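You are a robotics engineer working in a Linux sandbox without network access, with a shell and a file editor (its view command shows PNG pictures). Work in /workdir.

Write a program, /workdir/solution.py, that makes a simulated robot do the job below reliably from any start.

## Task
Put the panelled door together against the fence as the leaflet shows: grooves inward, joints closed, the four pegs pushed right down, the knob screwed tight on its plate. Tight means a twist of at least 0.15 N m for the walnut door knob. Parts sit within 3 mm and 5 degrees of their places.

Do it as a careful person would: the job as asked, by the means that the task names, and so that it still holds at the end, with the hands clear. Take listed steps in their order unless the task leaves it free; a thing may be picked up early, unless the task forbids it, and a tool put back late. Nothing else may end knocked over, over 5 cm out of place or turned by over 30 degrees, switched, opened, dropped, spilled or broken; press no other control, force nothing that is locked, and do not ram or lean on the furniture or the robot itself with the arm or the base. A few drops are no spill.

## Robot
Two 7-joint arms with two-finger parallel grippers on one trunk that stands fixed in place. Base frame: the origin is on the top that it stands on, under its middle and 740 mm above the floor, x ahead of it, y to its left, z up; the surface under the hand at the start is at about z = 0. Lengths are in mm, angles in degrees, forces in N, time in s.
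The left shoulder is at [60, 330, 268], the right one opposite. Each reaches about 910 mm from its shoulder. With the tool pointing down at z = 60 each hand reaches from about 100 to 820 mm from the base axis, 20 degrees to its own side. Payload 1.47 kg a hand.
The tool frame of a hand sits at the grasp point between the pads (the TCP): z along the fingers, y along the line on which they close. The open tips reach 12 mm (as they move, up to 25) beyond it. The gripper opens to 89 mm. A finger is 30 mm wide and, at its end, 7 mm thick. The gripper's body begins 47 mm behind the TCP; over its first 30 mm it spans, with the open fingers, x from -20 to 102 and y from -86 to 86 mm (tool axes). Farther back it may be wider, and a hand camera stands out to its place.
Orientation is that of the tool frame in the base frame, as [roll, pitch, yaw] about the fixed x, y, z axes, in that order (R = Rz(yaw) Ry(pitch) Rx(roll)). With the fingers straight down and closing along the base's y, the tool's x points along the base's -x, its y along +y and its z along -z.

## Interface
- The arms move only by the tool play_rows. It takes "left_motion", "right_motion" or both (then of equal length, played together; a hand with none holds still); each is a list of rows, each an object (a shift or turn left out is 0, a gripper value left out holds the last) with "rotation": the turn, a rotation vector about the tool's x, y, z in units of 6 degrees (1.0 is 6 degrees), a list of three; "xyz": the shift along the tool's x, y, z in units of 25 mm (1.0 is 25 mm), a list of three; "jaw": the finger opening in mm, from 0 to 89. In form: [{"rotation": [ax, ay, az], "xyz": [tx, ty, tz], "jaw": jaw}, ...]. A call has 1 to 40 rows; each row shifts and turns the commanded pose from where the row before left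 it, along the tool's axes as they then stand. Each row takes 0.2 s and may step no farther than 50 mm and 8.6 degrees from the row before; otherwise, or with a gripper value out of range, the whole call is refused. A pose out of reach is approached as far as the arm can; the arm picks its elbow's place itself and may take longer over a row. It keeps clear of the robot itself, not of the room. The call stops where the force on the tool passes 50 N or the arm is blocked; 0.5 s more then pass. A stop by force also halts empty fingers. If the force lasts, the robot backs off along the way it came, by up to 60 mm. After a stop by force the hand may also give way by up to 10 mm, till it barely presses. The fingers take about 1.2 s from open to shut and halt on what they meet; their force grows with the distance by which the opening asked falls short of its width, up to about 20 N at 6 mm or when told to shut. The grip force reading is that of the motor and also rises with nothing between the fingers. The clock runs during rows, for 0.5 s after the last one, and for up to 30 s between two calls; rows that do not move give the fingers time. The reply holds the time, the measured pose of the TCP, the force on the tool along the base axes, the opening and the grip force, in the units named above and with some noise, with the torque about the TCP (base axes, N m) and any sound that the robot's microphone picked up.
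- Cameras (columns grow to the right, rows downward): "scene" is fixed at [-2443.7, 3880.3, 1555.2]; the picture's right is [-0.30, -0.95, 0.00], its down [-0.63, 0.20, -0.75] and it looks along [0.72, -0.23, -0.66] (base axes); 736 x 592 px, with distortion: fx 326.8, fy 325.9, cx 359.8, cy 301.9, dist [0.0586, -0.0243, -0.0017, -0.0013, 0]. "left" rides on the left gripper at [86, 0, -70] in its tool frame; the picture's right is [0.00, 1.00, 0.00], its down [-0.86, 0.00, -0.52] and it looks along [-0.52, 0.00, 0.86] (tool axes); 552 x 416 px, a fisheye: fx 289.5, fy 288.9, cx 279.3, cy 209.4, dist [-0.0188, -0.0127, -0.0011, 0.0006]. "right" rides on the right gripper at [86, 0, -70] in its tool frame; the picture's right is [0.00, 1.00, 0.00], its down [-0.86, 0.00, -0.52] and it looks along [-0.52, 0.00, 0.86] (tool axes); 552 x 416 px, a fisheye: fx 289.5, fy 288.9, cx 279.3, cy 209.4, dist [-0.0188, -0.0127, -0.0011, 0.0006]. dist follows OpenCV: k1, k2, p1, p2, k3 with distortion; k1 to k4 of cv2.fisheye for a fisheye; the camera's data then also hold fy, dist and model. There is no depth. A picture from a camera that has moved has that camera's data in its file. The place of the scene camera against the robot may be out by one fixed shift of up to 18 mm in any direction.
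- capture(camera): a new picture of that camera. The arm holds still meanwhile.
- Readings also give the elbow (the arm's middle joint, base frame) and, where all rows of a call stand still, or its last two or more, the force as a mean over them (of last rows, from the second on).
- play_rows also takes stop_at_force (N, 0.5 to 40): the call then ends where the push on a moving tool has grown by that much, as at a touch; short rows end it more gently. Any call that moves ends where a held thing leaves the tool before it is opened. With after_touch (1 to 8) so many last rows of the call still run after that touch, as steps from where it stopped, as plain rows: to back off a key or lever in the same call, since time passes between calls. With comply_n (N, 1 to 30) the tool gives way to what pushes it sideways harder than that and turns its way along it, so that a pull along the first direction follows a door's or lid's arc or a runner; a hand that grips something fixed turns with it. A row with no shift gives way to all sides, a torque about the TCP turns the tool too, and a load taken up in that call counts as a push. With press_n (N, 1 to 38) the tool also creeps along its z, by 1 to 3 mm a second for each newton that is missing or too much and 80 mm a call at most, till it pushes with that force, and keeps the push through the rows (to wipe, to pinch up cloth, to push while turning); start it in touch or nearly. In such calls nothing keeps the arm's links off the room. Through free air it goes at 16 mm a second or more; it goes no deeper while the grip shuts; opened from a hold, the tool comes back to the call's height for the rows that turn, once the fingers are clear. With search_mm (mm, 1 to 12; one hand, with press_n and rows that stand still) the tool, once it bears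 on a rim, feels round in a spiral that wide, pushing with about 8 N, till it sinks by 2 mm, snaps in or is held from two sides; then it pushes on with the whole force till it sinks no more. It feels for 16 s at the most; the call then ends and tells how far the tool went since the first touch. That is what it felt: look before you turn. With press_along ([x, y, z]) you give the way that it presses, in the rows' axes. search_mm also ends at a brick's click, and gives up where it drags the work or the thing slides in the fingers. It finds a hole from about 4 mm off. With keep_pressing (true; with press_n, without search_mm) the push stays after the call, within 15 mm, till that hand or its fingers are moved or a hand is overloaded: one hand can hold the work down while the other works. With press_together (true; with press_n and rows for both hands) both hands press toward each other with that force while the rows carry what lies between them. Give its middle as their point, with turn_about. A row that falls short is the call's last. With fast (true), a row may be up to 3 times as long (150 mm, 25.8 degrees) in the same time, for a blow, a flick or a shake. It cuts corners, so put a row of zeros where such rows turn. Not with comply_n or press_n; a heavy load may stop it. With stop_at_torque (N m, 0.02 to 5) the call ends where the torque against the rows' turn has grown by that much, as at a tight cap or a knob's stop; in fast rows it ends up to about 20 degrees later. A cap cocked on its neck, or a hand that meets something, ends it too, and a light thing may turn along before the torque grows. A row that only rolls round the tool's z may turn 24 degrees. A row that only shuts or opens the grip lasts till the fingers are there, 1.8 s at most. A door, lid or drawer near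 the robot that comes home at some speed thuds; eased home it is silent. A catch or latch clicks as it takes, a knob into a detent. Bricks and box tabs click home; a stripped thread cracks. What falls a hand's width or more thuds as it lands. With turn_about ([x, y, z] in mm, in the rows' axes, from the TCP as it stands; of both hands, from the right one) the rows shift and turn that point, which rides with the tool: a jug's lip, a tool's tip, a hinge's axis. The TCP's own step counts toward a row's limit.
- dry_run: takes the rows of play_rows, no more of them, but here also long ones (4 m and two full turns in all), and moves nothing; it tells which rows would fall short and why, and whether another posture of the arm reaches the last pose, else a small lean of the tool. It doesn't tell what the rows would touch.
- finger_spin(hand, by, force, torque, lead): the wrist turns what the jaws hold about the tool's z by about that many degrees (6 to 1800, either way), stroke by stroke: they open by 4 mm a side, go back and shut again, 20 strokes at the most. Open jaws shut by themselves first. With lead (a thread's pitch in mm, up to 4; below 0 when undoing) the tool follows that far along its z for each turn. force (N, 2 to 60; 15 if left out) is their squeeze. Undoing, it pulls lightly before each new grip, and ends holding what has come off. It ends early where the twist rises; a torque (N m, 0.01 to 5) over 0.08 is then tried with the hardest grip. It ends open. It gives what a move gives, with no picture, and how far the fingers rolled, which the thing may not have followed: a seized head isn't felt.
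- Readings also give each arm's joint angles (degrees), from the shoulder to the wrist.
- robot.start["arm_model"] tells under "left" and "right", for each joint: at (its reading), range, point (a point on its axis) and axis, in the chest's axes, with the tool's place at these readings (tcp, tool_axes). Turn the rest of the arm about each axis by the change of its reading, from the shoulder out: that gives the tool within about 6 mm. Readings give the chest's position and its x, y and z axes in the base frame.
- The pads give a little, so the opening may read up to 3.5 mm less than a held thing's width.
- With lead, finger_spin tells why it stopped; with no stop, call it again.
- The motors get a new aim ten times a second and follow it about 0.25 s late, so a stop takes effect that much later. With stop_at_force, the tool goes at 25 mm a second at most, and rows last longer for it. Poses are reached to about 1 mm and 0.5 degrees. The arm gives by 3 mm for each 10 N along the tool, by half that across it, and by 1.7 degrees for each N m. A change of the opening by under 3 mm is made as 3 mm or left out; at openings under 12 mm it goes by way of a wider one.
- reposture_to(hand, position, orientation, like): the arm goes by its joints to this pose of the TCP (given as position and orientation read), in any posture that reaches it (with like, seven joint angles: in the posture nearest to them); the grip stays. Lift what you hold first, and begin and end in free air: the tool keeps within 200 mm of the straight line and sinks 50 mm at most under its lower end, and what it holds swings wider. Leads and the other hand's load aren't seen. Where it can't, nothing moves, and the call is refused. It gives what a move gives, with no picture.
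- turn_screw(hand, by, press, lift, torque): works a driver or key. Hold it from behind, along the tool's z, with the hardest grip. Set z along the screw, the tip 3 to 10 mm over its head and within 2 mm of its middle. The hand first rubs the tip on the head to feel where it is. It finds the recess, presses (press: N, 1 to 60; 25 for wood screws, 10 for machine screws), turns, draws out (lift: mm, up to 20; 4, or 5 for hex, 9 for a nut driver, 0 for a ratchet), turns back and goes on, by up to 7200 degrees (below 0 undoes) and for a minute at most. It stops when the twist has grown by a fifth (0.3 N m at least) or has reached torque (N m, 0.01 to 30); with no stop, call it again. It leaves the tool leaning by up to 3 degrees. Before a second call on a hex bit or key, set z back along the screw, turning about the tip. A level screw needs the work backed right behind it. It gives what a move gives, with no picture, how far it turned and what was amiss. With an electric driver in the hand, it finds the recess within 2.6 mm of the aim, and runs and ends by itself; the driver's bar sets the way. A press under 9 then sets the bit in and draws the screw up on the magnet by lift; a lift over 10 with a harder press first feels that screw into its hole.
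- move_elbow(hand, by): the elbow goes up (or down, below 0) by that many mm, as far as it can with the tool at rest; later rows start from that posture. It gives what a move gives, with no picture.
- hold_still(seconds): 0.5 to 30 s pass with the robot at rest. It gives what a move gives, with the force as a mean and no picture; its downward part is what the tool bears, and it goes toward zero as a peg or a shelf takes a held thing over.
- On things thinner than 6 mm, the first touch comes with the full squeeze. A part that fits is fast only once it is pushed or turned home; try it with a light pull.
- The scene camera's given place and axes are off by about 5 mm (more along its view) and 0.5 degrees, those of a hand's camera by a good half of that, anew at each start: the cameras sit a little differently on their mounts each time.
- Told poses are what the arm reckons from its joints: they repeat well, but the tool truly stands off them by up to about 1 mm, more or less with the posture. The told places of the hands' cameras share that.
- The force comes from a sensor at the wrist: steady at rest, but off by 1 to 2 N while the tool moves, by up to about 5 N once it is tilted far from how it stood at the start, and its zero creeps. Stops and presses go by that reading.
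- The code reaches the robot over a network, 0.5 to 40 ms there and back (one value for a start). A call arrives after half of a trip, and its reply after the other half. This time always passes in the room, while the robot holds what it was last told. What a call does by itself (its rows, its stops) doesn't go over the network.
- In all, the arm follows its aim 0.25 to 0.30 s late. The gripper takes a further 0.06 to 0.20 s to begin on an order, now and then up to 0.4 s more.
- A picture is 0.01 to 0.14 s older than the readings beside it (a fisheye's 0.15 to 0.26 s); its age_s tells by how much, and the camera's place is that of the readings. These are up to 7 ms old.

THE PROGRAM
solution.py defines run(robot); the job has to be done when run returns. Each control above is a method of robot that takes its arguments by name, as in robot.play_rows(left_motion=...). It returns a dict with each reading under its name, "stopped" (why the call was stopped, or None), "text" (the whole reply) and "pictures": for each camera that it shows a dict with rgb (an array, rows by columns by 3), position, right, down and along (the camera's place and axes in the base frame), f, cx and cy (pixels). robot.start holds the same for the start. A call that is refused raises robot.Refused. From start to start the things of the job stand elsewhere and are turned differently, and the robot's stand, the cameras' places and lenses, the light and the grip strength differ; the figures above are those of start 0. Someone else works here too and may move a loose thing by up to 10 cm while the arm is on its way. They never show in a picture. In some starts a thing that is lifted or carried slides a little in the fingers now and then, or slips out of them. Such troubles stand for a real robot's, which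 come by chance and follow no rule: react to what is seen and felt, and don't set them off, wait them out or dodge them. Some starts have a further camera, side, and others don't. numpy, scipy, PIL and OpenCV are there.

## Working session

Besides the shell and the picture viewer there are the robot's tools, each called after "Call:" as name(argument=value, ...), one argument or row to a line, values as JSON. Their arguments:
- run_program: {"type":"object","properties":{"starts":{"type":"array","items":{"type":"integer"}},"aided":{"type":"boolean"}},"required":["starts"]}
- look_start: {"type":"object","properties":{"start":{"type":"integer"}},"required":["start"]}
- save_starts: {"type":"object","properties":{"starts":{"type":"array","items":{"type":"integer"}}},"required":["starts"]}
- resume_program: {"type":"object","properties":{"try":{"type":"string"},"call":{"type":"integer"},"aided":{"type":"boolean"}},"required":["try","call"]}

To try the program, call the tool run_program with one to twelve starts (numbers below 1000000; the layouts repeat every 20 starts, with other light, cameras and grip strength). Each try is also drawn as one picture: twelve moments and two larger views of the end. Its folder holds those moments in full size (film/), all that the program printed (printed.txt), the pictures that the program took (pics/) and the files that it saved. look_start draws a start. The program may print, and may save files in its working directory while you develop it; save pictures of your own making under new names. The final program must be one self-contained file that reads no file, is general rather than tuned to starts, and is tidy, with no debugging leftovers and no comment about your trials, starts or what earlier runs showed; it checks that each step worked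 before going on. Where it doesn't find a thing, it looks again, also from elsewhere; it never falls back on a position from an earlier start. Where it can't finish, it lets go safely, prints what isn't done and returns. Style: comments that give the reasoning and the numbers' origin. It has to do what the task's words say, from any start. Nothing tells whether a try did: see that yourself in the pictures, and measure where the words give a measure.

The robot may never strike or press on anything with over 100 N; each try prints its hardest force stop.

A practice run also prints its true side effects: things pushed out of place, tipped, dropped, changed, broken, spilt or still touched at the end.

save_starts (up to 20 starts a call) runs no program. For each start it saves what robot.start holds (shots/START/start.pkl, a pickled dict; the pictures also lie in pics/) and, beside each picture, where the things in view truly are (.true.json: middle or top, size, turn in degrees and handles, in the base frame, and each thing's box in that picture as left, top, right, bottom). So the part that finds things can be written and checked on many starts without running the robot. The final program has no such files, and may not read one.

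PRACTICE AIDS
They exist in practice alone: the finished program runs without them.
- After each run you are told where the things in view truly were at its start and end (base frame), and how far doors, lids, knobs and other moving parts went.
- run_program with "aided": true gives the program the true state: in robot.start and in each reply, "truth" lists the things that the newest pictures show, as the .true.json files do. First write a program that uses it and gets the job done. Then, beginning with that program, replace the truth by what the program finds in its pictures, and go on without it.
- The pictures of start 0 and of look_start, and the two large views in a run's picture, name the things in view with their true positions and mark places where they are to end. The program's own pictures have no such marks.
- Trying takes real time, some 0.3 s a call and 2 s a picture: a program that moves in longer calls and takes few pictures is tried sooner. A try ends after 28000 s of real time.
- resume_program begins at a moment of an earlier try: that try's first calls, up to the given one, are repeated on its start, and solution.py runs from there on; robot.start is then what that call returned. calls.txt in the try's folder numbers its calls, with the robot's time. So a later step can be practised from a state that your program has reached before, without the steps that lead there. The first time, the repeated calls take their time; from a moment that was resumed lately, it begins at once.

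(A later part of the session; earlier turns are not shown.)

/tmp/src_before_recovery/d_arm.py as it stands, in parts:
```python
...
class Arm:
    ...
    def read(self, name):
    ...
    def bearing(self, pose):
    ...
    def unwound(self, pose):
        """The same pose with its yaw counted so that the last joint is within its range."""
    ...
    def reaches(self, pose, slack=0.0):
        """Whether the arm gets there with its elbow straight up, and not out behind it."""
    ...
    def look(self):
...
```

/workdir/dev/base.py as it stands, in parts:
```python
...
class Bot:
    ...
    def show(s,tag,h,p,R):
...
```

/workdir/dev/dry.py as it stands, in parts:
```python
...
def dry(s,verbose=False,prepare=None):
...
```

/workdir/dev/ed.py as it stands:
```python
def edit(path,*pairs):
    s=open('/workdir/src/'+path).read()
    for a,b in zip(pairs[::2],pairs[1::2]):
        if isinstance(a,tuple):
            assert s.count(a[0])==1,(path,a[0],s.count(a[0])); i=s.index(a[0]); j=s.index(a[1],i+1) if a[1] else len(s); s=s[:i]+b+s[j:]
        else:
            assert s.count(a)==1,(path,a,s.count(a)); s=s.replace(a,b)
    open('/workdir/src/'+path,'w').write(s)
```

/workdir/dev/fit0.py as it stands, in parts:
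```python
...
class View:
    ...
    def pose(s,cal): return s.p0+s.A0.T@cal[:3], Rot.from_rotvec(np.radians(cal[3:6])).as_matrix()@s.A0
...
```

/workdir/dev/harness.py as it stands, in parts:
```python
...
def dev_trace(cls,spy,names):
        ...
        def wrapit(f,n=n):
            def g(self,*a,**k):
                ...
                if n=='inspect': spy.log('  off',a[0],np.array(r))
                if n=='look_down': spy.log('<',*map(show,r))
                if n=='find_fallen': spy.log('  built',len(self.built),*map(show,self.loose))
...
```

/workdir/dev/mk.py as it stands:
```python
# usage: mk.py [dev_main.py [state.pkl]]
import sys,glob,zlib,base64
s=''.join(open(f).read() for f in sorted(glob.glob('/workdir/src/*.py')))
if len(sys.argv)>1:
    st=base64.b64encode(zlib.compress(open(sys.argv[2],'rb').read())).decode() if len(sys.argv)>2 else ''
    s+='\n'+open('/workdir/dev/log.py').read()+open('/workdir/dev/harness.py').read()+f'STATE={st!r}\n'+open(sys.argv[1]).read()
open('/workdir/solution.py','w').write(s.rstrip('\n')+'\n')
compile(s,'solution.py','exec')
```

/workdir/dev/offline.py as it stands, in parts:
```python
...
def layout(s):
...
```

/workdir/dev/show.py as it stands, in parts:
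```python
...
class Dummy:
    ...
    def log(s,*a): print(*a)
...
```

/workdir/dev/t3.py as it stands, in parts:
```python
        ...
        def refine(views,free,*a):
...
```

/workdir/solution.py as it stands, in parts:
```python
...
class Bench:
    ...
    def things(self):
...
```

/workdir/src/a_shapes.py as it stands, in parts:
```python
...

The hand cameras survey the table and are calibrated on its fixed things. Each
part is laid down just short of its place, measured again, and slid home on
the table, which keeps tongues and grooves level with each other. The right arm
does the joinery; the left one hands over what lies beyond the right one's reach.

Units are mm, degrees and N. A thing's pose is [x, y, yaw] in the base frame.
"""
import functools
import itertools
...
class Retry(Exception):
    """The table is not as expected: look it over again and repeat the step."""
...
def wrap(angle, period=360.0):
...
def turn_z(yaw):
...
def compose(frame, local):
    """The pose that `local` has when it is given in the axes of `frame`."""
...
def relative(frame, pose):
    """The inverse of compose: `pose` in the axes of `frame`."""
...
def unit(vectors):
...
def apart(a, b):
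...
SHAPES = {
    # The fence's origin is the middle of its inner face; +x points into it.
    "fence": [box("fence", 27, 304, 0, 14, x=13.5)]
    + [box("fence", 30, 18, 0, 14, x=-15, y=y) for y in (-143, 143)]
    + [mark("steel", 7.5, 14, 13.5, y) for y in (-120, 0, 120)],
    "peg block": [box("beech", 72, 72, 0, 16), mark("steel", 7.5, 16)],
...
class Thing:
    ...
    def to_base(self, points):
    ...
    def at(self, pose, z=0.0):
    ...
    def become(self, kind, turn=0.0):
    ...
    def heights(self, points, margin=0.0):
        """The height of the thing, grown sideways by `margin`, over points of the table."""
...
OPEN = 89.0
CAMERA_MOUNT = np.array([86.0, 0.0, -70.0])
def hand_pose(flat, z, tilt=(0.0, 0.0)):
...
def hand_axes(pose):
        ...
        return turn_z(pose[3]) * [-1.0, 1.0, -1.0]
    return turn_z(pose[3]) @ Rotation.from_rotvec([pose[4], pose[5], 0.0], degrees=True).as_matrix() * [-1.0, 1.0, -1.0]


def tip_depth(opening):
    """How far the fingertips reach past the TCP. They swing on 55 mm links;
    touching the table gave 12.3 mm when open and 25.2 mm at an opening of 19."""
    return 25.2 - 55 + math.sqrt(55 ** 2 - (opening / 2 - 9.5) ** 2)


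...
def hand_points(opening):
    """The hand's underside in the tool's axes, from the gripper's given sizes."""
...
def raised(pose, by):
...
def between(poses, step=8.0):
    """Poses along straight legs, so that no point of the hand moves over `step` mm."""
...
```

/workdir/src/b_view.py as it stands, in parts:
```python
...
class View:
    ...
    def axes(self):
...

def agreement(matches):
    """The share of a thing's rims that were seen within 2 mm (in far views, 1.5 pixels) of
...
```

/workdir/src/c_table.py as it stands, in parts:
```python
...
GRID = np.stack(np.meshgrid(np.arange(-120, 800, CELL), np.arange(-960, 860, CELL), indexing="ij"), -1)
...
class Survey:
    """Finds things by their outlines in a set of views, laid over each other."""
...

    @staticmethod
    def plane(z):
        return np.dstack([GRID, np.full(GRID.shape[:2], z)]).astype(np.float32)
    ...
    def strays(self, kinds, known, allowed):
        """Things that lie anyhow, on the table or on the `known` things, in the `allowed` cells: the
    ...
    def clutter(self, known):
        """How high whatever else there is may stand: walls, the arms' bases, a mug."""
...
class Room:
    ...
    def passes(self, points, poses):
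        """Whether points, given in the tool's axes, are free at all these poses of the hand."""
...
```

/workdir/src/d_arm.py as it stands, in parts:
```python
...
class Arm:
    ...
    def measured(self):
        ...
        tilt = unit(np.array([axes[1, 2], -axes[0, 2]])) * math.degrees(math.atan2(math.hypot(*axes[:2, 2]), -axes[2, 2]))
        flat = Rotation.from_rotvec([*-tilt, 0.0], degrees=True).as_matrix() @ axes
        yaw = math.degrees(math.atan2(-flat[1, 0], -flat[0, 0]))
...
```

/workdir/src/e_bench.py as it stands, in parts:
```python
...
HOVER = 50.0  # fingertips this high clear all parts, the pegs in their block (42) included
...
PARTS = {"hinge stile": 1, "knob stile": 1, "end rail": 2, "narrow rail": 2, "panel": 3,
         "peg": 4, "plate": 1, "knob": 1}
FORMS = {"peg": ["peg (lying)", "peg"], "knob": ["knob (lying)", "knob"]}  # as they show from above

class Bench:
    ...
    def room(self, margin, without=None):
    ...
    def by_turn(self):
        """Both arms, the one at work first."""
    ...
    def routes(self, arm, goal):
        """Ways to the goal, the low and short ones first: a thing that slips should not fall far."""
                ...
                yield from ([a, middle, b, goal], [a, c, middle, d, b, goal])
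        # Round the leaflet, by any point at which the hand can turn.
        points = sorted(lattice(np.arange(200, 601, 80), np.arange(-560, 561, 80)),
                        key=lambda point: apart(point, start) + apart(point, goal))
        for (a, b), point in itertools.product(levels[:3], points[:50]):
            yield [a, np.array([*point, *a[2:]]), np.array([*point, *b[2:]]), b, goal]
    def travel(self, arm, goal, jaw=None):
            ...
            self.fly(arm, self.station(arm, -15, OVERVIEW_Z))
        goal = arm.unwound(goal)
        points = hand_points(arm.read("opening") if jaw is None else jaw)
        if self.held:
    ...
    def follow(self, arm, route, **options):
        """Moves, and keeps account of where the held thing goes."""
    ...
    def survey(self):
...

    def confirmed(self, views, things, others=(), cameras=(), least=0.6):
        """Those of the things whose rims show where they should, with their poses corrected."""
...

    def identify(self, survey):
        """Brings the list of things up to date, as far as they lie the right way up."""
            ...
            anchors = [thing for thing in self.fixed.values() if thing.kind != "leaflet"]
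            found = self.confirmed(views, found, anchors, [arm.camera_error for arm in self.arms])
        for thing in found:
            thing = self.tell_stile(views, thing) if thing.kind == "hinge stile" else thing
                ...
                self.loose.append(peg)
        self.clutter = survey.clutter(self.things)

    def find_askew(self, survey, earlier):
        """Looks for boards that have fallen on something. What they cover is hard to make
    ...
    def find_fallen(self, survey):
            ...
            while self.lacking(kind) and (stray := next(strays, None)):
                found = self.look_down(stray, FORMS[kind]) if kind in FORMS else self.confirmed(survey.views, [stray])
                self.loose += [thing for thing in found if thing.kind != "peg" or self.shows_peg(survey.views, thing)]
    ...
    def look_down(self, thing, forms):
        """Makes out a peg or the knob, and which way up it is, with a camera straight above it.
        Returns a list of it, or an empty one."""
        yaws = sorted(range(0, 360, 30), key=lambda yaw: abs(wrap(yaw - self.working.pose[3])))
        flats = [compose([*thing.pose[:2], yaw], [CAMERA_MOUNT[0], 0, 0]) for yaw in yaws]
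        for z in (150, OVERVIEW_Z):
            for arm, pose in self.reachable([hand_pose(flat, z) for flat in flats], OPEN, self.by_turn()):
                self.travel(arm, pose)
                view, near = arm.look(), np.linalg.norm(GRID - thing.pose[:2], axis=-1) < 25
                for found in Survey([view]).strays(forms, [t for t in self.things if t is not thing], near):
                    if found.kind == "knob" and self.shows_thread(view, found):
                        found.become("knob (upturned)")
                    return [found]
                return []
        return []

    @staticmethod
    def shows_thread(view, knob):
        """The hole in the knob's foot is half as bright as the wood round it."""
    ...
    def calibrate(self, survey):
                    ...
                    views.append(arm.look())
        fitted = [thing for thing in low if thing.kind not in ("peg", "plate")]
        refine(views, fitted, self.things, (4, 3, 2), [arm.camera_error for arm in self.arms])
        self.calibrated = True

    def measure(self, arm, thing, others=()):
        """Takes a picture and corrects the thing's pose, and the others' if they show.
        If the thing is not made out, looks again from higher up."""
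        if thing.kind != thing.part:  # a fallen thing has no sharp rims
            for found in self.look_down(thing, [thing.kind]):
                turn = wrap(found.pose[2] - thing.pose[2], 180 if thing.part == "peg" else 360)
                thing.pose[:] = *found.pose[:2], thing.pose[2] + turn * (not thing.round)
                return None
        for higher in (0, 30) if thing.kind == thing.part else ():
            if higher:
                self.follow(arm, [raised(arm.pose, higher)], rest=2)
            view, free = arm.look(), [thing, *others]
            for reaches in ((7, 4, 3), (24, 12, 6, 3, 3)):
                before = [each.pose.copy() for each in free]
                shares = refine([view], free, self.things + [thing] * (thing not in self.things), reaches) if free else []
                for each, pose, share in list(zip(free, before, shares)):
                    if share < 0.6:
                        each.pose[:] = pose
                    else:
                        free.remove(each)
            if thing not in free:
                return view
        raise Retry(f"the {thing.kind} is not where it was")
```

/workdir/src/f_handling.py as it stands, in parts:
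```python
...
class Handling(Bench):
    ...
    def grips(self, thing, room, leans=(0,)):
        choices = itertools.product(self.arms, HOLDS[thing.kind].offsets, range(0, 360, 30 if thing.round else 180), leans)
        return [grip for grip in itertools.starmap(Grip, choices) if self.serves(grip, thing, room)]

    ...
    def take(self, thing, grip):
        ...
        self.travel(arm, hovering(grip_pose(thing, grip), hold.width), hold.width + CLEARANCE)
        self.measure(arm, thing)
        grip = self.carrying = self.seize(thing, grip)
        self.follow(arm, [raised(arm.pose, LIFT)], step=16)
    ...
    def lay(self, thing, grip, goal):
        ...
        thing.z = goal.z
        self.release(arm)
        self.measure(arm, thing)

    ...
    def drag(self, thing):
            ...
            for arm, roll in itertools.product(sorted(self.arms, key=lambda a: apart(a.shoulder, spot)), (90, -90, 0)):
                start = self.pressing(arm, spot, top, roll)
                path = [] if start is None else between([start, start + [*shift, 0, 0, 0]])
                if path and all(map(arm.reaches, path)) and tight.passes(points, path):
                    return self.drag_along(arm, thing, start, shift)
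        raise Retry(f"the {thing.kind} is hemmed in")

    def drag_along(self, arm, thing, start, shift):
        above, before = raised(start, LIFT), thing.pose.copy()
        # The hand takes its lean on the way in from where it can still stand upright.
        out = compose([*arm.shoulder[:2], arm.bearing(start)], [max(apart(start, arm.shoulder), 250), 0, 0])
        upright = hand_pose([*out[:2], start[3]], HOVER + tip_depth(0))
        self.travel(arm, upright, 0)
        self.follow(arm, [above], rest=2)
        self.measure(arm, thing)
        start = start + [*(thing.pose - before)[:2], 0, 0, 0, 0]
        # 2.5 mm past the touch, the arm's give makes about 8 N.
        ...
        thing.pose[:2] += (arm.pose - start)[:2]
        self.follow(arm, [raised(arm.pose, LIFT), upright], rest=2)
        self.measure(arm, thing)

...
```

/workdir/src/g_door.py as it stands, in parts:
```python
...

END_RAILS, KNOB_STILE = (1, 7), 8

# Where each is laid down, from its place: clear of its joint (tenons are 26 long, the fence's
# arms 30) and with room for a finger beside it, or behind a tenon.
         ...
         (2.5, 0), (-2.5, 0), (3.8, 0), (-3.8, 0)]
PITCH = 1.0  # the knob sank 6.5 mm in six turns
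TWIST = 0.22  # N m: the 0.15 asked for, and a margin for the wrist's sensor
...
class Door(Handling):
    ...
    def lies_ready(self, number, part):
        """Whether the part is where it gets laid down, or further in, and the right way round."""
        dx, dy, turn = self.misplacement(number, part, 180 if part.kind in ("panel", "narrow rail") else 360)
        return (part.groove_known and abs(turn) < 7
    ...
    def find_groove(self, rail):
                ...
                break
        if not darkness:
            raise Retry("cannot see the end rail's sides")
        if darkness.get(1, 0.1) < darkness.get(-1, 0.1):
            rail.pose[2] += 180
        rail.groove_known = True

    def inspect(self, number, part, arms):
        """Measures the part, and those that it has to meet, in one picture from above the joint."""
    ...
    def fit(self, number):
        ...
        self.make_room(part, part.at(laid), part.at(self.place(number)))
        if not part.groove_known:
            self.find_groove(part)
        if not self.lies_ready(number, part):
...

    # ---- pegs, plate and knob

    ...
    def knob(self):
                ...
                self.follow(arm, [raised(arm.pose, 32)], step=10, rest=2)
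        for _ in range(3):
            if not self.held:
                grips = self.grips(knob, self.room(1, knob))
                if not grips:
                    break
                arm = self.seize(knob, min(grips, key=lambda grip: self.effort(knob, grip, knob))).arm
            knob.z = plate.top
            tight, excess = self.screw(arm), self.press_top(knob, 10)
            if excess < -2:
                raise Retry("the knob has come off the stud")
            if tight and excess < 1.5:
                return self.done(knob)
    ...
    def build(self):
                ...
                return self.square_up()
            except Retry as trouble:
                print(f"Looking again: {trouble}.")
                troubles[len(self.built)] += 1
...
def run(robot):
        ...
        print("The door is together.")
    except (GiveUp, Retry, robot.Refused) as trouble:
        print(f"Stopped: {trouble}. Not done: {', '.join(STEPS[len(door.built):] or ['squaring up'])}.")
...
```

```bash
cd /workdir; cat dev/dry.py; python3 - <<'EOF'
exec(open('/workdir/dev/offline.py').read())
for s in range(20):
    T=layout(s); F=[t for t in T if t.kind=='fence'][0].pose; L=[t for t in T if t.kind=='leaflet'][0].pose
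    B=np.array([t.pose for t in T if t.is_board and t.kind!='fence'])
    print(s,F[:2],(L-F).round(0),B[:,:2].min(0),B[:,:2].max(0))
EOF
```

```text
# kinematic dry run of the planner over layouts: no physics, no pictures
exec(open('/workdir/dev/show.py').read())
import traceback
REF=job_of('runs/012_start0',13)
def dry(s,verbose=False,prepare=None):
    start=pickle.load(open(f'/workdir/shots/{s}/start.pkl','rb'))
    class R: pass
    r=R(); r.start=start; r.Refused=KeyError
    job=Door(r); T=layout(s); stats={'len':0,'drag':0,'take':0,'bad':0,'high':0}; log=[]
    job.fixed={t.kind:t for t in T if t.kind in('fence','leaflet','peg block')}
    p=[t for t in T if t.kind=='plate'][0]; job.fixed['plate stand']=Thing('plate stand',p.pose)
    job.loose=[t for t in T if t.kind in PARTS]
    f=job.fence; C=np.zeros(GRID.shape[:2],np.float32)
    C[GRID[...,1]<f[1]-635]=TALL; C[GRID[...,0]>f[0]+260]=TALL; C[GRID[...,0]<0]=TALL
    for y in(330,-330): C[np.hypot(GRID[...,0]-60,GRID[...,1]-y)<62]=TALL
    job.clutter=C
    for arm in job.arms:
        arm.reading={f'{arm.side}_opening':OPEN,f'{arm.side}_torque':[0,0,0]}
        def move(*goals,step=45,jaw=None,touch=None,rest=0,arm=arm):
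            path=between([arm.pose,*goals])
            if not all(arm.reaches(p,8) for p in path): stats['bad']+=1; log.append(f'UNREACH {arm.side} {arm.pose} {goals} {traceback.extract_stack()[-3].name}')
            stats['len']+=len(path)*8/step*.2+.9
            if job.held and max(g[2] for g in goals)>130: stats['high']+=1
            arm.pose=np.array(goals[-1],float)
            if touch==12: arm.pose[0]-=6
            if touch==8 and step==2: arm.pose[0]-=4
            if jaw is not None: arm.jaw=arm.reading[f'{arm.side}_opening']=jaw
        def set_jaw(o,arm=arm): arm.jaw=arm.reading[f'{arm.side}_opening']=o; return o
        arm.move=move; arm.set_jaw=set_jaw; arm.measured=lambda arm=arm:arm.pose.copy(); arm.look=lambda:None
    job.measure=lambda *a,**k:None; job.shows_peg=lambda *a:True
    def hold(arm,thing,hold=None): arm.reading[f'{arm.side}_opening']=(hold or HOLDS[thing.kind]).width
    job.check_hold=hold
    def groove(rail):
        ok=False
        for side in (1,-1):
            poses = [hand_pose(compose(compose(rail.pose, [along, 140 * side, 90 * side + turn]), [-86, 0, 180]), 72) for turn in (0, 30, -30, 60, -60) for along in (0, 40, -40)]
            for arm,pose in itertools.islice(job.reachable(poses,OPEN,job.by_turn()),1):
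                job.travel(arm,pose,OPEN); ok=True
            if ok: break
        if not ok: raise Retry('groove')
        rail.groove_known=True
    job.find_groove=groove
    for n in('take','drag_along','lay'):
        def w(f,n=n):
            def g(*a):
                stats[n[:4]]=stats.get(n[:4],0)+1
                log.append(n+' '+' '.join(f'{x.kind}{x.pose.round()}' if isinstance(x,Thing) else x.side if isinstance(x,Arm) else f'{x.arm.side},{x.offset:.0f},{x.turn}' if isinstance(x,Grip) else str(np.round(x)) for x in a)); return f(*a)
            return g
        setattr(job,n,w(getattr(job,n)))
    job.press_top=lambda *a,f=job.press_top:f(*a)*0
    def spin(**k): return {**job.working.reading,'stopped':'torque'}
    r.finger_spin=spin
    if prepare: prepare(job)
    t0=time.time(); res='ok'
    try:
        job.left.pose=job.station(job.left,15,PARKED_Z); job.right.pose=job.station(job.right,-15,OVERVIEW_Z); job.use(job.right)
        while len(job.built)<len(STEPS):
            try: job.step()
            except Retry as e:
                if 'right down' in str(e): job.done([t for t in job.loose if t.kind=='peg' and t.z==0][0])
                elif 'not tight' in str(e): job.done([t for t in job.loose if t.kind=='knob'][0])
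                else: raise
        job.square_up(); job.rise(job.working)
    except Retry as e:
        res=f'FAIL step {len(job.built)}: {e} in '+'>'.join(x.name for x in traceback.extract_tb(e.__traceback__)[1:] if x.name!='g')
    print(s,job.fence[:2],res,' '.join(f'{k}={v:.0f}' for k,v in stats.items() if v and k!='lay'),f'{time.time()-t0:.0f}s',flush=True)
    for l in log if verbose else [l for l in log if 'UNREACH' in l][:1]: print('   ',l[:220])
    return job
if __name__=='__main__':
    for s in sys.argv[2:] or range(20): dry(int(s),sys.argv[1]=='v')
0 [440.  40.] [143. -40.   0.] [ 137. -458.] [575. 480.]
1 [ 490. -110.] [154.   4.   1.] [ 118. -566.] [609. 397.]
2 [ 490. -110.] [137. -42.   1.] [ 195. -617.] [427. 308.]
3 [ 490. -210.] [ 129. -126.   -1.] [ 260. -735.] [413. 269.]
4 [ 490. -210.] [151. -11.  -1.] [ 208. -688.] [661. 208.]
5 [ 490. -160.] [141.  84.   0.] [ 252. -622.] [400. 253.]
6 [ 490. -160.] [138.  22.  -3.] [ 187. -673.] [426. 358.]
7 [ 490. -160.] [137.  41.   3.] [ 181. -638.] [609. 358.]
8 [ 490. -110.] [142. -26.  -5.] [ 158. -629.] [615. 395.]
9 [ 440. -160.] [147. -43.   0.] [ 155. -639.] [370. 339.]
10 [ 490. -110.] [151. -43.   2.] [ 180. -552.] [426. 217.]
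11 [ 490. -110.] [142.  -6.   1.] [ 157. -535.] [615. 395.]
12 [ 490. -210.] [145.   8.   0.] [ 176. -638.] [641. 314.]
13 [ 490. -110.] [145.  41.  -1.] [ 192. -512.] [592. 392.]
14 [ 490. -210.] [144. -47.   2.] [ 174. -578.] [433. 229.]
15 [440. -60.] [155.   2.   0.] [ 158. -424.] [580. 289.]
16 [ 490. -210.] [151.  -6.   0.] [ 202. -633.] [640. 255.]
17 [ 390. -210.] [147. -31.   0.] [  97. -716.] [406. 268.]
18 [440. -60.] [138.  22.   2.] [ 137. -479.] [475. 299.]
19 [ 490. -110.] [141. -39.  -4.] [ 202. -624.] [546. 387.]
```

```bash
cd /workdir; cat > dev/dry2.py <<'EOF'
# dry runs with the whole layout shifted to another fence place, and with two things moved by up to 100 mm
src=open('/workdir/dev/dry.py').read().split("if __name__")[0]; exec(src)
base=layout
def variant(s,seed):
    rng=np.random.default_rng(seed); T=base(s); F=[t for t in T if t.kind=='fence'][0].pose.copy()
    def clear(t,others,m):
        P=t.to_base(t.underside)
        return (all(np.hypot(P[:,0]-60,P[:,1]-y).min()>80 for y in(330,-330)) and P[:,0].min()>20 and P[:,1].min()>f[1]-615 and P[:,0].max()<f[0]+240
                and min(apart(t.pose,[60,y]) for y in(330,-330))<640 and not any(o.heights(P,m).any() for o in others))
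    f=np.array([rng.choice([390,440,490]),rng.choice([-210,-160,-110,-60,-10,40])],float)
    for t in T: t.pose[:2]+=f-F[:2]
    movable=[t for t in T if t.kind in PARTS and t.kind not in('peg','plate')]
    extra=list(rng.choice(len(movable),2))
    for i,t in enumerate(movable):
        others=[o for o in T if o is not t]
        if i in extra or not clear(t,[],0):
            for k in range(3000):
                r=100 if k<300 else 400; c=t.at(t.pose+[*rng.uniform(-r,r,2)*.7,rng.uniform(-30,30)])
                if clear(c,others,8): t.pose=c.pose; break
    return T
if __name__=='__main__':
    for seed in map(int,sys.argv[2:]):
        T=variant(seed%20,seed); layout=lambda s:T; print(seed,end=': '); dry(seed%20,sys.argv[1]=='v')
EOF
export OMP_NUM_THREADS=1; (timeout 570 python3 dev/dry2.py q $(seq 100 119) > v/d1.txt 2>&1 &  timeout 570 python3 dev/dry2.py q $(seq 120 139) > v/d2.txt 2>&1; wait); cat v/d1.txt v/d2.txt | cut -c1-190
```

```text
100: 0 [490.  40.] ok len=654 take=19 11s
101: 1 [390.  40.] ok len=687 drag=3 take=17 13s
102: 2 [ 440. -210.] ok len=653 take=18 11s
103: 3 [ 440. -160.] ok len=608 drag=1 take=16 11s
104: 4 [490.  40.] ok len=654 take=19 10s
105: 5 [390. -60.] ok len=699 drag=2 take=18 13s
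106: 6 [440.  40.] ok len=634 drag=1 take=18 11s
107: 7 [390. -60.] ok len=673 drag=1 take=18 high=1 12s
108: 8 [390.  40.] FAIL step 4: no clear way for the hand in step>fit>bring>fetch>take>travel>use>park>rise>travel len=187 drag=1 take=5 4s
109: 9 [440. -60.] ok len=621 drag=1 take=17 11s
110: 10 [440.  40.] ok len=649 drag=2 take=18 11s
111: 11 [ 440. -210.] ok len=671 drag=1 take=17 11s
112: 12 [ 390. -210.] ok len=764 drag=2 take=18 high=1 19s
113: 13 [ 390. -210.] FAIL step 12: no clear way for the hand in step>peg>hold_over>fetch>take>travel>use>park>rise>travel len=599 drag=2 take=15 12s
114: 14 [390. -10.] FAIL step 4: no clear way for the hand in step>fit>bring>fetch>take>travel>use>park>rise>travel len=213 drag=1 take=7 5s
115: 15 [440. -10.] ok len=654 drag=3 take=16 11s
116: 16 [ 390. -160.] FAIL step 8: no clear way for the hand in step>fit>settle><genexpr>>advance>inspect>travel>use>park>rise>travel len=495 drag=2 take=11 10s
117: 17 [390.  40.] FAIL step 0: no clear way for the hand in step>fit>make_room>bring>fetch>take>travel len=24 take=2 1s
118: 18 [440.  40.] ok len=663 drag=1 take=18 12s
119: 19 [440.  40.] ok len=623 take=17 10s
120: 0 [390.  40.] FAIL step 7: groove in step>fit>groove len=370 take=10 high=1 8s
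121: 1 [390. -60.] FAIL step 6: no clear way for the hand in step>fit>bring>fetch>take>travel>use>park>rise>travel len=324 drag=1 take=9 high=1 7s
122: 2 [490. -10.] ok len=662 take=18 10s
123: 3 [390. -10.] FAIL step 2: no clear way for the hand in step>fit>bring>fetch>drag>drag_along>travel len=126 drag=1 take=4 3s
124: 4 [490. -10.] ok len=604 take=18 9s
125: 5 [440.  40.] ok len=638 take=17 11s
126: 6 [ 390. -210.] FAIL step 12: no clear way for the hand in step>peg>hold_over>fetch>take>travel>use>park>rise>travel len=614 drag=1 take=17 13s
127: 7 [ 440. -210.] ok len=673 take=18 11s
128: 8 [490. -60.] ok len=594 take=15 9s
129: 9 [ 440. -110.] ok len=617 drag=1 take=17 10s
130: 10 [ 490. -110.] ok len=634 take=19 10s
131: 11 [440. -60.] ok len=632 drag=1 take=17 11s
132: 12 [ 490. -210.] ok len=609 drag=1 take=15 high=1 9s
133: 13 [440.  40.] ok len=640 drag=1 take=17 11s
134: 14 [490.  40.] ok len=643 take=18 10s
135: 15 [440. -60.] ok len=647 drag=2 take=16 10s
136: 16 [ 490. -210.] ok len=599 take=18 9s
137: 17 [440.  40.] FAIL step 6: no clear way for the hand in step>fit>bring>fetch>drag>drag_along>travel len=304 drag=1 take=9 6s
138: 18 [440. -60.] ok len=638 drag=1 take=17 11s
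139: 19 [ 440. -110.] ok len=596 take=16 10s
```

```bash
cd /workdir; cat > dev/why.py <<'EOF'
exec(open('/workdir/dev/dry2.py').read().split("if __name__")[0])
real=Door.travel
def travel(self,arm,goal,jaw=None):
    try: return real(self,arm,goal,jaw)
    except Retry as e:
        if getattr(e,'seen',0): raise
        e.seen=1; goal=arm.unwound(goal); pts=hand_points(arm.read('opening') if jaw is None else jaw); room=self.room(0,self.held)
        print('\n  ',arm.side,arm.pose.round(),'->',goal.round(),'jaw',arm.jaw,jaw,'held',self.held and self.held.kind,'reach',arm.reaches(arm.pose),arm.reaches(goal),'free',room.passes(pts,[arm.pose]),room.passes(pts,[goal]),'leaflet',self.fixed['leaflet'].pose.round())
        for i,route in enumerate(itertools.islice(self.routes(arm,goal),35)):
            path=between(route); bad=[p for p in path if not arm.reaches(p,7)]; hit=[p for p in path if not room.passes(pts,[p])]
            if i in(0,1,2,21,23): print('    ',i,'unreach',[b[:4].round() for b in bad[:1]],'hit',[b[:4].round() for b in hit[:1]])
        raise
Door.travel=travel
for seed in map(int,sys.argv[1:]):
    T=variant(seed%20,seed); layout=lambda s:T; print(seed,end=': '); dry(seed%20)
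EOF
export OMP_NUM_THREADS=1; python3 dev/why.py 108 113 116 117 123 137 | cut -c1-230 | sed 's/array//g; s/  */ /g'
```

```text
Traceback (most recent call last):
  File "/workdir/dev/why.py", line 1, in <module>
    exec(open('/workdir/dev/dry2.py').read().split("if __name__")[0])
    ~~~~^^^^^^^^^^^^^^^^^^^^^^^^^^^^^^^^^^^^^^^^^^^^^^^^^^^^^^^^^^^^^
  File "<string>", line 2
    src=open('/workdir/dev/dry.py').read().split("
                                                 ^
SyntaxError: unterminated string literal (detected at line 2)
```

```bash
cd /workdir; sed -i '1s/.*/exec(open("\/workdir\/dev\/dry2.py").read().rsplit("if __name__",1)[0])/' dev/why.py; export OMP_NUM_THREADS=1; python3 dev/why.py 108 113 116 117 123 137 | sed 's/array//g; s/  */ /g' | cut -c1-200
```

```text
108: 
 right [146. -95. 74. 160. 0. 0.] -> [ 389. -242. 320. 195. 0. 0.] jaw 0 None held None reach True True free True True leaflet [532. 14. -5.]
 0 unreach [] hit [([ 362., -226., 74., 191.])]
 1 unreach [] hit [([ 355., -124., 74., 183.])]
 2 unreach [] hit [([ 357., -103., 74., 181.])]
 21 unreach [([146., -95., 224., 160.])] hit []
 23 unreach [([146., -95., 224., 160.])] hit []
8 [390. 40.] FAIL step 4: no clear way for the hand in step>fit>bring>fetch>take>travel>travel>use>park>rise>travel>travel len=187 drag=1 take=5 5s
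113: 
 right [232. -97. 87. 240. 0. 0.] -> [ 389. -242. 320. 195. 0. 0.] jaw 0 None held None reach True True free True True leaflet [ 535. -169. -1.]
 0 unreach [] hit [([ 372., -227., 87., 200.])]
 1 unreach [] hit [([ 375., -127., 87., 215.])]
 2 unreach [] hit [([ 376., -121., 87., 216.])]
 21 unreach [([232., -97., 237., 240.])] hit []
 23 unreach [([232., -97., 237., 240.])] hit []
13 [ 390. -210.] FAIL step 12: no clear way for the hand in step>peg>hold_over>fetch>take>travel>travel>use>park>rise>travel>travel len=599 drag=2 take=15 12s
116: 
 right [ 182. -110. 73. 270. 0. 0.] -> [ 388. -242. 320. 195. 0. 0.] jaw 47.5 None held None reach True True free True True leaflet [ 541. -166. 0.]
 0 unreach [] hit [([ 372., -231., 73., 201.])]
 1 unreach [] hit [([ 373., -164., 73., 215.])]
 2 unreach [] hit [([ 378., -133., 73., 222.])]
 21 unreach [([ 182., -110., 223., 270.])] hit []
 23 unreach [([ 182., -110., 223., 270.])] hit []
16 [ 390. -160.] FAIL step 8: no clear way for the hand in step>fit>settle><genexpr>>advance>inspect>travel>travel>use>park>rise>travel>travel len=495 drag=2 take=11 11s
117: 
 left [388. 242. 320. 165. 0. 0.] -> [218. 154. 75. 169. 0. 0.] jaw 89.0 36.0 held None reach True True free True True leaflet [537. 9. 0.]
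 0 unreach [] hit [([388., 242., 75., 165.])]
 1 unreach [] hit [([388., 242., 75., 165.])]
 2 unreach [] hit [([388., 242., 75., 165.])]
 21 unreach [([259., 175., 225., 168.])] hit []
 23 unreach [([250., 118., 225., 169.])] hit []
17 [390. 40.] FAIL step 0: no clear way for the hand in step>fit>make_room>bring>fetch>take>travel>travel len=24 take=2 1s
123: 
 right [ 388. -242. 320. 195. 0. 0.] -> [ 171. -106. 74. 154. 0. 0.] jaw 89.0 0 held None reach True True free True True leaflet [ 519. -136. -1.]
 0 unreach [] hit [([ 388., -242., 74., 195.])]
 1 unreach [] hit [([ 388., -242., 74., 195.])]
 2 unreach [] hit [([ 388., -242., 74., 195.])]
 21 unreach [([ 262., -163., 224., 171.])] hit []
 23 unreach [([194., -58., 224., 154.])] hit []
3 [390. -10.] FAIL step 2: no clear way for the hand in step>fit>bring>fetch>drag>drag_along>travel>travel len=126 drag=1 take=4 3s
137: 
 right [370. 4. 95. 180. 0. 0.] -> [ 231. -512. 74. 43. 0. 0.] jaw 60 0 held None reach True True free True False leaflet [587. 9. 0.]
 0 unreach [([ 272., -359., 74., 84.])] hit [([ 239., -481., 74., 51.])]
 1 unreach [] hit [([ 271., -477., 74., 56.])]
 2 unreach [] hit [([ 377., -475., 74., 76.])]
 21 unreach [] hit [([ 239., -481., 224., 51.])]
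 23 unreach [] hit [([ 377., -475., 224., 76.])]
17 [440. 40.] FAIL step 6: no clear way for the hand in step>fit>bring>fetch>drag>drag_along>travel>travel len=304 drag=1 take=9 6s
```

```bash
cd /workdir; python3 - <<'EOF'
import sys; sys.path.insert(0,'dev')
from ed import edit
edit('e_bench.py','''        # Round the leaflet, by any point at which the hand can turn.
''','''        # Round the leaflet, by any point at which the hand can turn, and rise or sink.
''','''itertools.product(levels[:3], points[:50]):''','''itertools.product([(start, goal), *levels[1:3]], points[:50]):''')
edit('f_handling.py',('''                start = self.pressing(arm, spot, top, roll)''','''        self.follow(arm, [above], rest=2)'''),'''                start = self.pressing(arm, spot, top, roll)
                if start is None:
                    continue
                # The hand takes its lean on the way in from where it can still stand upright.
                out = compose([*arm.shoulder[:2], arm.bearing(start)], [max(apart(start, arm.shoulder), 250), 0, 0])
                upright = hand_pose([*out[:2], start[3]], HOVER + tip_depth(0))
                path = between([start, start + [*shift, 0, 0, 0]])
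                if all(map(arm.reaches, path)) and tight.passes(points, [upright, *path]):
                    return self.drag_along(arm, thing, upright, start, shift)
        raise Retry(f"the {thing.kind} is hemmed in")

    def drag_along(self, arm, thing, upright, start, shift):
        above, before = raised(start, LIFT), thing.pose.copy()
        self.travel(arm, upright, 0)
''')
edit('g_door.py',('''        if not darkness:
''','''    def inspect('''),'''        if darkness.get(1, 0.1) < darkness.get(-1, 0.1):
            rail.pose[2] += 180
        rail.groove_known = bool(darkness)

''',
('''        if not part.groove_known:
            self.find_groove(part)''','''    # ---- pegs, plate'''),'''        for _ in range(3):
            if not part.groove_known:
                self.find_groove(part)  # if no camera gets to see it here, one will on the site
            if self.lies_ready(number, part):
                self.settle(number, part)
                return self.done(part)
            turns = (0,) if part.groove_known and part.kind not in REVERSIBLE else (0, 180)
            self.bring(part, [part.at(laid + [0, 0, turn]) for turn in turns])
        raise Retry(f"the {part.kind} does not come to lie by its place")

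''','''180 if part.kind in ("panel", "narrow rail") else 360''','''180 if part.kind in REVERSIBLE else 360''',
'''END_RAILS, KNOB_STILE = (1, 7), 8
''','''END_RAILS, KNOB_STILE = (1, 7), 8
REVERSIBLE = ("panel", "narrow rail")  # the same either way round
''')
s=open('dev/dry.py').read()
s=s.replace("""        if not ok: raise Retry('groove')
        rail.groove_known=True""","""        rail.groove_known=ok
        if ok and not hasattr(rail,'seen'): rail.seen=1; rail.pose[2]+=180*(int(rail.pose[0])%2)
        if not ok: stats['blind']=1""")
open('dev/dry.py','w').write(s)
s=open('dev/dry2.py').read()
s=s.replace("    for t in T: t.pose[:2]+=","    if seed>=1000: f=F[:2]\n    for t in T: t.pose[:2]+=")
open('dev/dry2.py','w').write(s)
EOF
export OMP_NUM_THREADS=1; (timeout 570 python3 dev/dry2.py q 108 113 114 116 117 120 121 123 126 137 $(seq 140 169) > v/d1.txt 2>&1 &  timeout 570 python3 dev/dry2.py q $(seq 1000 1039) > v/d2.txt 2>&1; wait); cat v/d1.txt v/d2.txt | grep -c " ok "; cat v/d1.txt v/d2.txt | grep -v " ok len=[0-9]* \(drag=. \)\?take=[0-9]* [0-9]*s" | cut -c1-190
```

```text
79
117: 17 [390.  40.] FAIL step 6: no clear way for the hand in step>fit>bring>fetch>take>travel len=337 drag=1 take=10 8s
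120: 0 [390.  40.] ok len=652 drag=1 take=17 high=1 blind=1 14s
121: 1 [390. -60.] ok len=747 drag=2 take=20 high=1 15s
144: 4 [390. -10.] ok len=641 drag=1 take=17 high=1 14s
147: 7 [390.  40.] ok len=734 drag=2 take=20 high=2 17s
1012: 12 [ 490. -210.] ok len=610 drag=1 take=15 high=1 12s
1030: 10 [ 490. -110.] ok len=654 take=19 high=1 12s
```

```bash
cd /workdir; python3 - <<'EOF'
import sys; sys.path.insert(0,'dev')
from ed import edit
edit('e_bench.py','''        goal = arm.unwound(goal)
        points = hand''','''        arm.goal = goal = arm.unwound(goal)
        points = hand''')
EOF
python3 dev/why.py 117 | sed 's/array//g; s/  */ /g' | cut -c1-200
```

```text
117: 
 right [ 215. -526. 74. 218. 0. 0.] -> [ 235. -504. 72. 224. 0. 0.] jaw 0 65.0 held None reach True True free False True leaflet [537. 9. 0.]
 0 unreach [] hit [([ 215., -526., 72., 218.])]
 1 unreach [] hit [([ 215., -526., 72., 218.])]
 2 unreach [] hit [([ 215., -526., 72., 218.])]
 21 unreach [] hit [([ 215., -526., 222., 218.])]
 23 unreach [] hit [([ 215., -526., 222., 218.])]
17 [390. 40.] FAIL step 6: no clear way for the hand in step>fit>bring>fetch>take>travel>travel len=337 drag=1 take=10 9s
```

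```bash
cd /workdir; python3 - <<'EOF'
import sys; sys.path.insert(0,'dev')
from ed import edit
edit('a_shapes.py',('''The hand cameras survey''','''Units are mm'''),'''The hand cameras survey the table and are calibrated on its fixed things. Each
part is laid down just short of its place, measured again, and slid home on
the table, which keeps tongues and grooves level with each other. Whichever arm
reaches both ends of a move makes it; if neither does, the part changes hands
on the table. When a part slips, is gone or does not go in, the hand lets go,
the table is surveyed anew, what has fallen is set right, and the step repeated.

''',
'''    """How far the fingertips reach past the TCP. They swing on 55 mm links;
    touching the table gave 12.3 mm when open and 25.2 mm at an opening of 19."""''',
'''    """How far the fingertips reach past the TCP. They swing on 55 mm links, from the
    given 12 mm when open to the given 25 mm, which they reach at an opening of 19."""''',
'''    return turn_z(pose[3]) @ Rotation.from_rotvec([pose[4], pose[5], 0.0], degrees=True).as_matrix() * [-1.0, 1.0, -1.0]''',
'''    tilt = Rotation.from_rotvec([pose[4], pose[5], 0.0], degrees=True).as_matrix()
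    return turn_z(pose[3]) @ tilt * [-1.0, 1.0, -1.0]''')
edit('g_door.py','''PITCH = 1.0  # the knob sank 6.5 mm in six turns''','''PITCH = 1.0  # the knob goes down its 6.5 mm of thread in six turns''',
'''            except Retry as trouble:
                print(f"Looking again''','''            except (Retry, self.robot.Refused) as trouble:
                print(f"Looking again''',
'''        except Retry as trouble:
            print(f"While letting go''','''        except (Retry, self.robot.Refused) as trouble:
            print(f"While letting go''',
'''    except (GiveUp, Retry, robot.Refused) as trouble:''','''    except (GiveUp, Retry, robot.Refused) as trouble:''')
EOF
python3 dev/mk.py; awk 'length>120{print FILENAME":"FNR": "$0}' src/*.py; python3 -m pyflakes solution.py 2>&1 | head; grep -n -i "trial\|start \|starts\|debug\|earlier run" solution.py | cut -c1-140
```

```text
src/c_table.py:101:         scores, yaws = map(np.array, zip(*(self.scores(kind, likeness, [0] if SHAPES[kind][0].round else range(0, 360, 5))
src/d_arm.py:33:         tilt = unit(np.array([axes[1, 2], -axes[0, 2]])) * math.degrees(math.atan2(math.hypot(*axes[:2, 2]), -axes[2, 2]))
src/e_bench.py:326:                 shares = refine([view], free, self.things + [thing] * (thing not in self.things), reaches) if free else []
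src/f_handling.py:45:         choices = itertools.product(self.arms, HOLDS[thing.kind].offsets, range(0, 360, 30 if thing.round else 180), leans)
src/f_handling.py:85:         return 4 * abs(grip.offset) + 4 * abs(grip.lean) + 60 * (grip.arm is not self.working) + 0.5 * max(rolls) + 0.3 * turning
src/f_handling.py:231:             ways += zip(np.cumsum(10 + 50 * blocked) + 3000 * blocked + (side % 180 == 0), [side] * len(lengths), lengths)
src/f_handling.py:276:         foot, end = (thing.to_base(way.foot) - arm.pose[:3]) @ hand_axes(arm.pose), arm.pose - [0, 0, 0, 0, 0, way.angle]
src/g_door.py:35:         return min((relative(self.fence, compose(rail.pose, [x, 0, 0]))[:2] for x in (-TENON_TIP, TENON_TIP)), key=tuple)
python3.13: No module named pyflakes
1313:                start = self.pressing(arm, spot, top, roll)
1314:                if start is None:
1319:                path = between([start, start + [*shift, 0, 0, 0]])
1329:        start = start + [*(thing.pose - before)[:2], 0, 0, 0, 0]
```

```bash
cd /workdir; cp -r src /tmp/src_before_tidy; python3 - <<'EOF'
import sys; sys.path.insert(0,'dev')
from ed import edit
edit('c_table.py',('''        scores, yaws = map(np.array''','''        sizes = '''),'''        each = [self.scores(kind, likeness, [0] if SHAPES[kind][0].round else range(0, 360, 5)) for kind in kinds]
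        scores, yaws = map(np.array, zip(*each))
''')
edit('d_arm.py',('''        tilt = unit(np.array([axes[1, 2]''','''        flat = Rotation'''),'''        lean = math.degrees(math.atan2(math.hypot(*axes[:2, 2]), -axes[2, 2]))
        tilt = lean * unit(np.array([axes[1, 2], -axes[0, 2]]))
''')
edit('e_bench.py',('''    def measure(self''',None),'''    def measure(self, arm, thing, others=()):
        """Takes a picture and corrects the thing's pose, and the others' if they show.
        If the thing is not made out, seeks its rims farther off, then from higher up."""
        scene = self.things if thing in self.things else [*self.things, thing]
        for higher in (0, 30):
            if higher:
                self.follow(arm, [raised(arm.pose, higher)], rest=2)
            view, sought = arm.look(), [thing, *others]
            for reaches in ((7, 4, 3), (24, 12, 6, 3, 3)):
                seen = fitted([view], sought, scene, reaches)
                sought = [each for each in sought if each not in seen]
            if thing not in sought:
                return view
        raise Retry(f"the {thing.kind} is not where it was")

    def locate(self, arm, thing):
        """Measures a thing that is about to be taken or has been laid down, even a fallen one."""
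        if thing.kind == thing.part:
            self.measure(arm, thing)
            return
        found = self.look_down(thing, [thing.kind])  # it has no sharp rims
        if not found:
            raise Retry(f"the {thing.part} is not where it was")
        thing.pose[:2] = found.pose[:2]
        if not thing.round:
            thing.pose[2] += wrap(found.pose[2] - thing.pose[2], 180 if thing.part == "peg" else 360)


''',
('''    def confirmed(self''','''    def identify('''),'''    def confirmed(self, views, things, least=0.6):
        return fitted(views, things, [*self.things, *things], SURVEY_REACHES, least)

''',
'''            found = self.confirmed(views, found, anchors, [arm.camera_error for arm in self.arms])
''','''            found = fitted(views, found, self.things + found, SURVEY_REACHES,
                           anchors=anchors, cameras=[arm.camera_error for arm in self.arms])
''',
'''FORMS = {''','''SURVEY_REACHES = (6, 4, 3, 2)  # pixels; an outline gives a pose to about 3 mm and 2 degrees
FORMS = {''',
('''                found = self.look_down(stray''','''        self.clutter = survey.clutter(self.things)

    def look_down'''),'''                if kind not in FORMS:
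                    self.loose += self.confirmed(survey.views, [stray])
                elif found := self.look_down(stray, FORMS[kind]):
                    if found.kind != "peg" or self.shows_peg(survey.views, found):
                        self.loose.append(found)
''',
('''        """Makes out a peg or the knob''','''    @staticmethod
    def shows_thread'''),'''        """Makes out a peg or the knob, and which way up it is, with a camera straight
        above it. Returns it in one of the `forms`, or None."""
        yaws = sorted(range(0, 360, 30), key=lambda yaw: abs(wrap(yaw - self.working.pose[3])))
        poses = [hand_pose(compose([*thing.pose[:2], yaw], [CAMERA_MOUNT[0], 0, 0]), z)
                 for z in (150, OVERVIEW_Z) for yaw in yaws]
        ways = sorted(self.reachable(poses, OPEN, self.by_turn()), key=lambda way: way[1][2])
        if not ways:
            return None
        arm, pose = ways[0]
        self.travel(arm, pose)
        view, near = arm.look(), np.linalg.norm(GRID - thing.pose[:2], axis=-1) < 25
        found = next(Survey([view]).strays(forms, [t for t in self.things if t is not thing], near), None)
        if found and found.kind == "knob" and self.shows_thread(view, found):
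            found.become("knob (upturned)")
        return found

''',
'''        fitted = [thing for thing in low if thing.kind not in ("peg", "plate")]
        refine(views, fitted,''','''        free = [thing for thing in low if thing.kind not in ("peg", "plate")]
        refine(views, free,''')
edit('b_view.py','''def agreement(matches):''','''def fitted(views, sought, things, reaches, least=0.6, anchors=(), cameras=()):
    """Those of the `sought` things whose rims agree with the views, with their poses
    corrected. The others keep their poses. `anchors` are fitted along, to hold the cameras."""
    if not sought:
        return []
    before = [thing.pose.copy() for thing in sought]
    shares = refine(views, [*sought, *anchors], things, reaches, cameras)
    for thing, pose, share in zip(sought, before, shares):
        if share < least:
            thing.pose[:] = pose
    return [thing for thing, share in zip(sought, shares) if share >= least]


def agreement(matches):''')
edit('f_handling.py',('''        choices = itertools.product(self.arms, HOLDS''','''        return [grip for grip in itertools.starmap'''),'''        turns = range(0, 360, 30 if thing.round else 180)
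        choices = itertools.product(self.arms, HOLDS[thing.kind].offsets, turns, leans)
''',
'''        return 4 * abs(grip.offset) + 4 * abs(grip.lean) + 60 * (grip.arm is not self.working) + 0.5 * max(rolls) + 0.3 * turning''',
'''        change = grip.arm is not self.working
        return 4 * abs(grip.offset) + 4 * abs(grip.lean) + 60 * change + 0.5 * max(rolls) + 0.3 * turning''',
'''            ways += zip(np.cumsum(10 + 50 * blocked) + 3000 * blocked + (side % 180 == 0), [side] * len(lengths), lengths)''',
'''            costs = np.cumsum(10 + 50 * blocked) + 3000 * blocked + (side % 180 == 0)  # above all, a free end
            ways += [(cost, side, length) for cost, length in zip(costs, lengths)]''',
'''        foot, end = (thing.to_base(way.foot) - arm.pose[:3]) @ hand_axes(arm.pose), arm.pose - [0, 0, 0, 0, 0, way.angle]''',
'''        foot = (thing.to_base(way.foot) - arm.pose[:3]) @ hand_axes(arm.pose)
        end = arm.pose - [0, 0, 0, 0, 0, way.angle]''',
'''        self.measure(arm, thing)
        grip = self.carrying''','''        self.locate(arm, thing)
        grip = self.carrying''',
'''        self.release(arm)
        self.measure(arm, thing)''','''        self.release(arm)
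        self.locate(arm, thing)''',
'''        self.follow(arm, [above], rest=2)
        self.measure(arm, thing)''','''        self.follow(arm, [above], rest=2)
        self.measure(arm, thing)''')
edit('g_door.py','''        return min((relative(self.fence, compose(rail.pose, [x, 0, 0]))[:2] for x in (-TENON_TIP, TENON_TIP)), key=tuple)''',
'''        tips = [relative(self.fence, compose(rail.pose, [x, 0, 0]))[:2] for x in (-TENON_TIP, TENON_TIP)]
        return min(tips, key=tuple)''')
s=open('dev/harness.py').read().replace("if n=='look_down': spy.log('<',*map(show,r))","if n=='look_down': spy.log('<',show(r))"); open('dev/harness.py','w').write(s)
s=open('dev/dry.py').read().replace("job.measure=lambda *a,**k:None;","job.measure=job.locate=lambda *a,**k:None;"); open('dev/dry.py','w').write(s)
EOF
python3 dev/mk.py; awk 'length>120{print FILENAME":"FNR": "$0}' src/*.py; grep -n "measure(\|\.drag(" src/*.py | cut -c1-120; export OMP_NUM_THREADS=1; python3 dev/surveys.py runs/029_start6[01] | cut -c1-150; python3 dev/t3.py 020_start39 | head -4 | cut -c1-120
```

```text
src/e_bench.py:312:    def measure(self, arm, thing, others=()):
src/e_bench.py:330:            self.measure(arm, thing)
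src/f_handling.py:95:                self.drag(thing)
src/f_handling.py:215:        self.measure(arm, thing)
src/f_handling.py:223:        self.measure(arm, thing)
src/g_door.py:86:                view = self.measure(arm, rail)
src/g_door.py:108:            self.measure(arm, part, others)
src/g_door.py:237:        self.measure(arm, target, [self.held])
src/g_door.py:301:            self.measure(arm, plate, [stile])
029_start60 [] [] [(0.88, 'plate'), (0.88, 'plate stand')] [0.99, 0.12, 0.09, 0.93, 0.32, 0.82]
029_start61 [] [] [(0.86, 'plate'), (0.87, 'plate stand')] [0.04, 0.99, 1.0, 0.16, 0.98, 0.16]
020_start39 0:end rail missing ['end rail'] -> []
     end rail old z 0.0 share 0.87 over 0.28 | off 1.5 turn 0 tilt 0 [0.0, 18.0]
     end rail NEW z 28.0 share None over 0.26 | off 13.5 turn 0 tilt 14 [-4.0, 45.0]
     least flat share 0.87
```

```bash
cd /workdir; python3 - <<'EOF'
import sys; sys.path.insert(0,'dev')
from ed import edit
edit('f_handling.py','''        self.follow(arm, [above], rest=2)
        self.measure(arm, thing)
        start = start + [*(thing.pose - before)[:2], 0, 0, 0, 0]
''','''        self.follow(arm, [above], rest=2)
        if thing.kind == thing.part:
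            self.measure(arm, thing)
            start = start + [*(thing.pose - before)[:2], 0, 0, 0, 0]
''','''upright], rest=2)
        self.measure(arm, thing)''','''upright], rest=2)
        self.locate(arm, thing)''')
EOF
python3 dev/mk.py dev/m1.py
```

```text
(no output)
```

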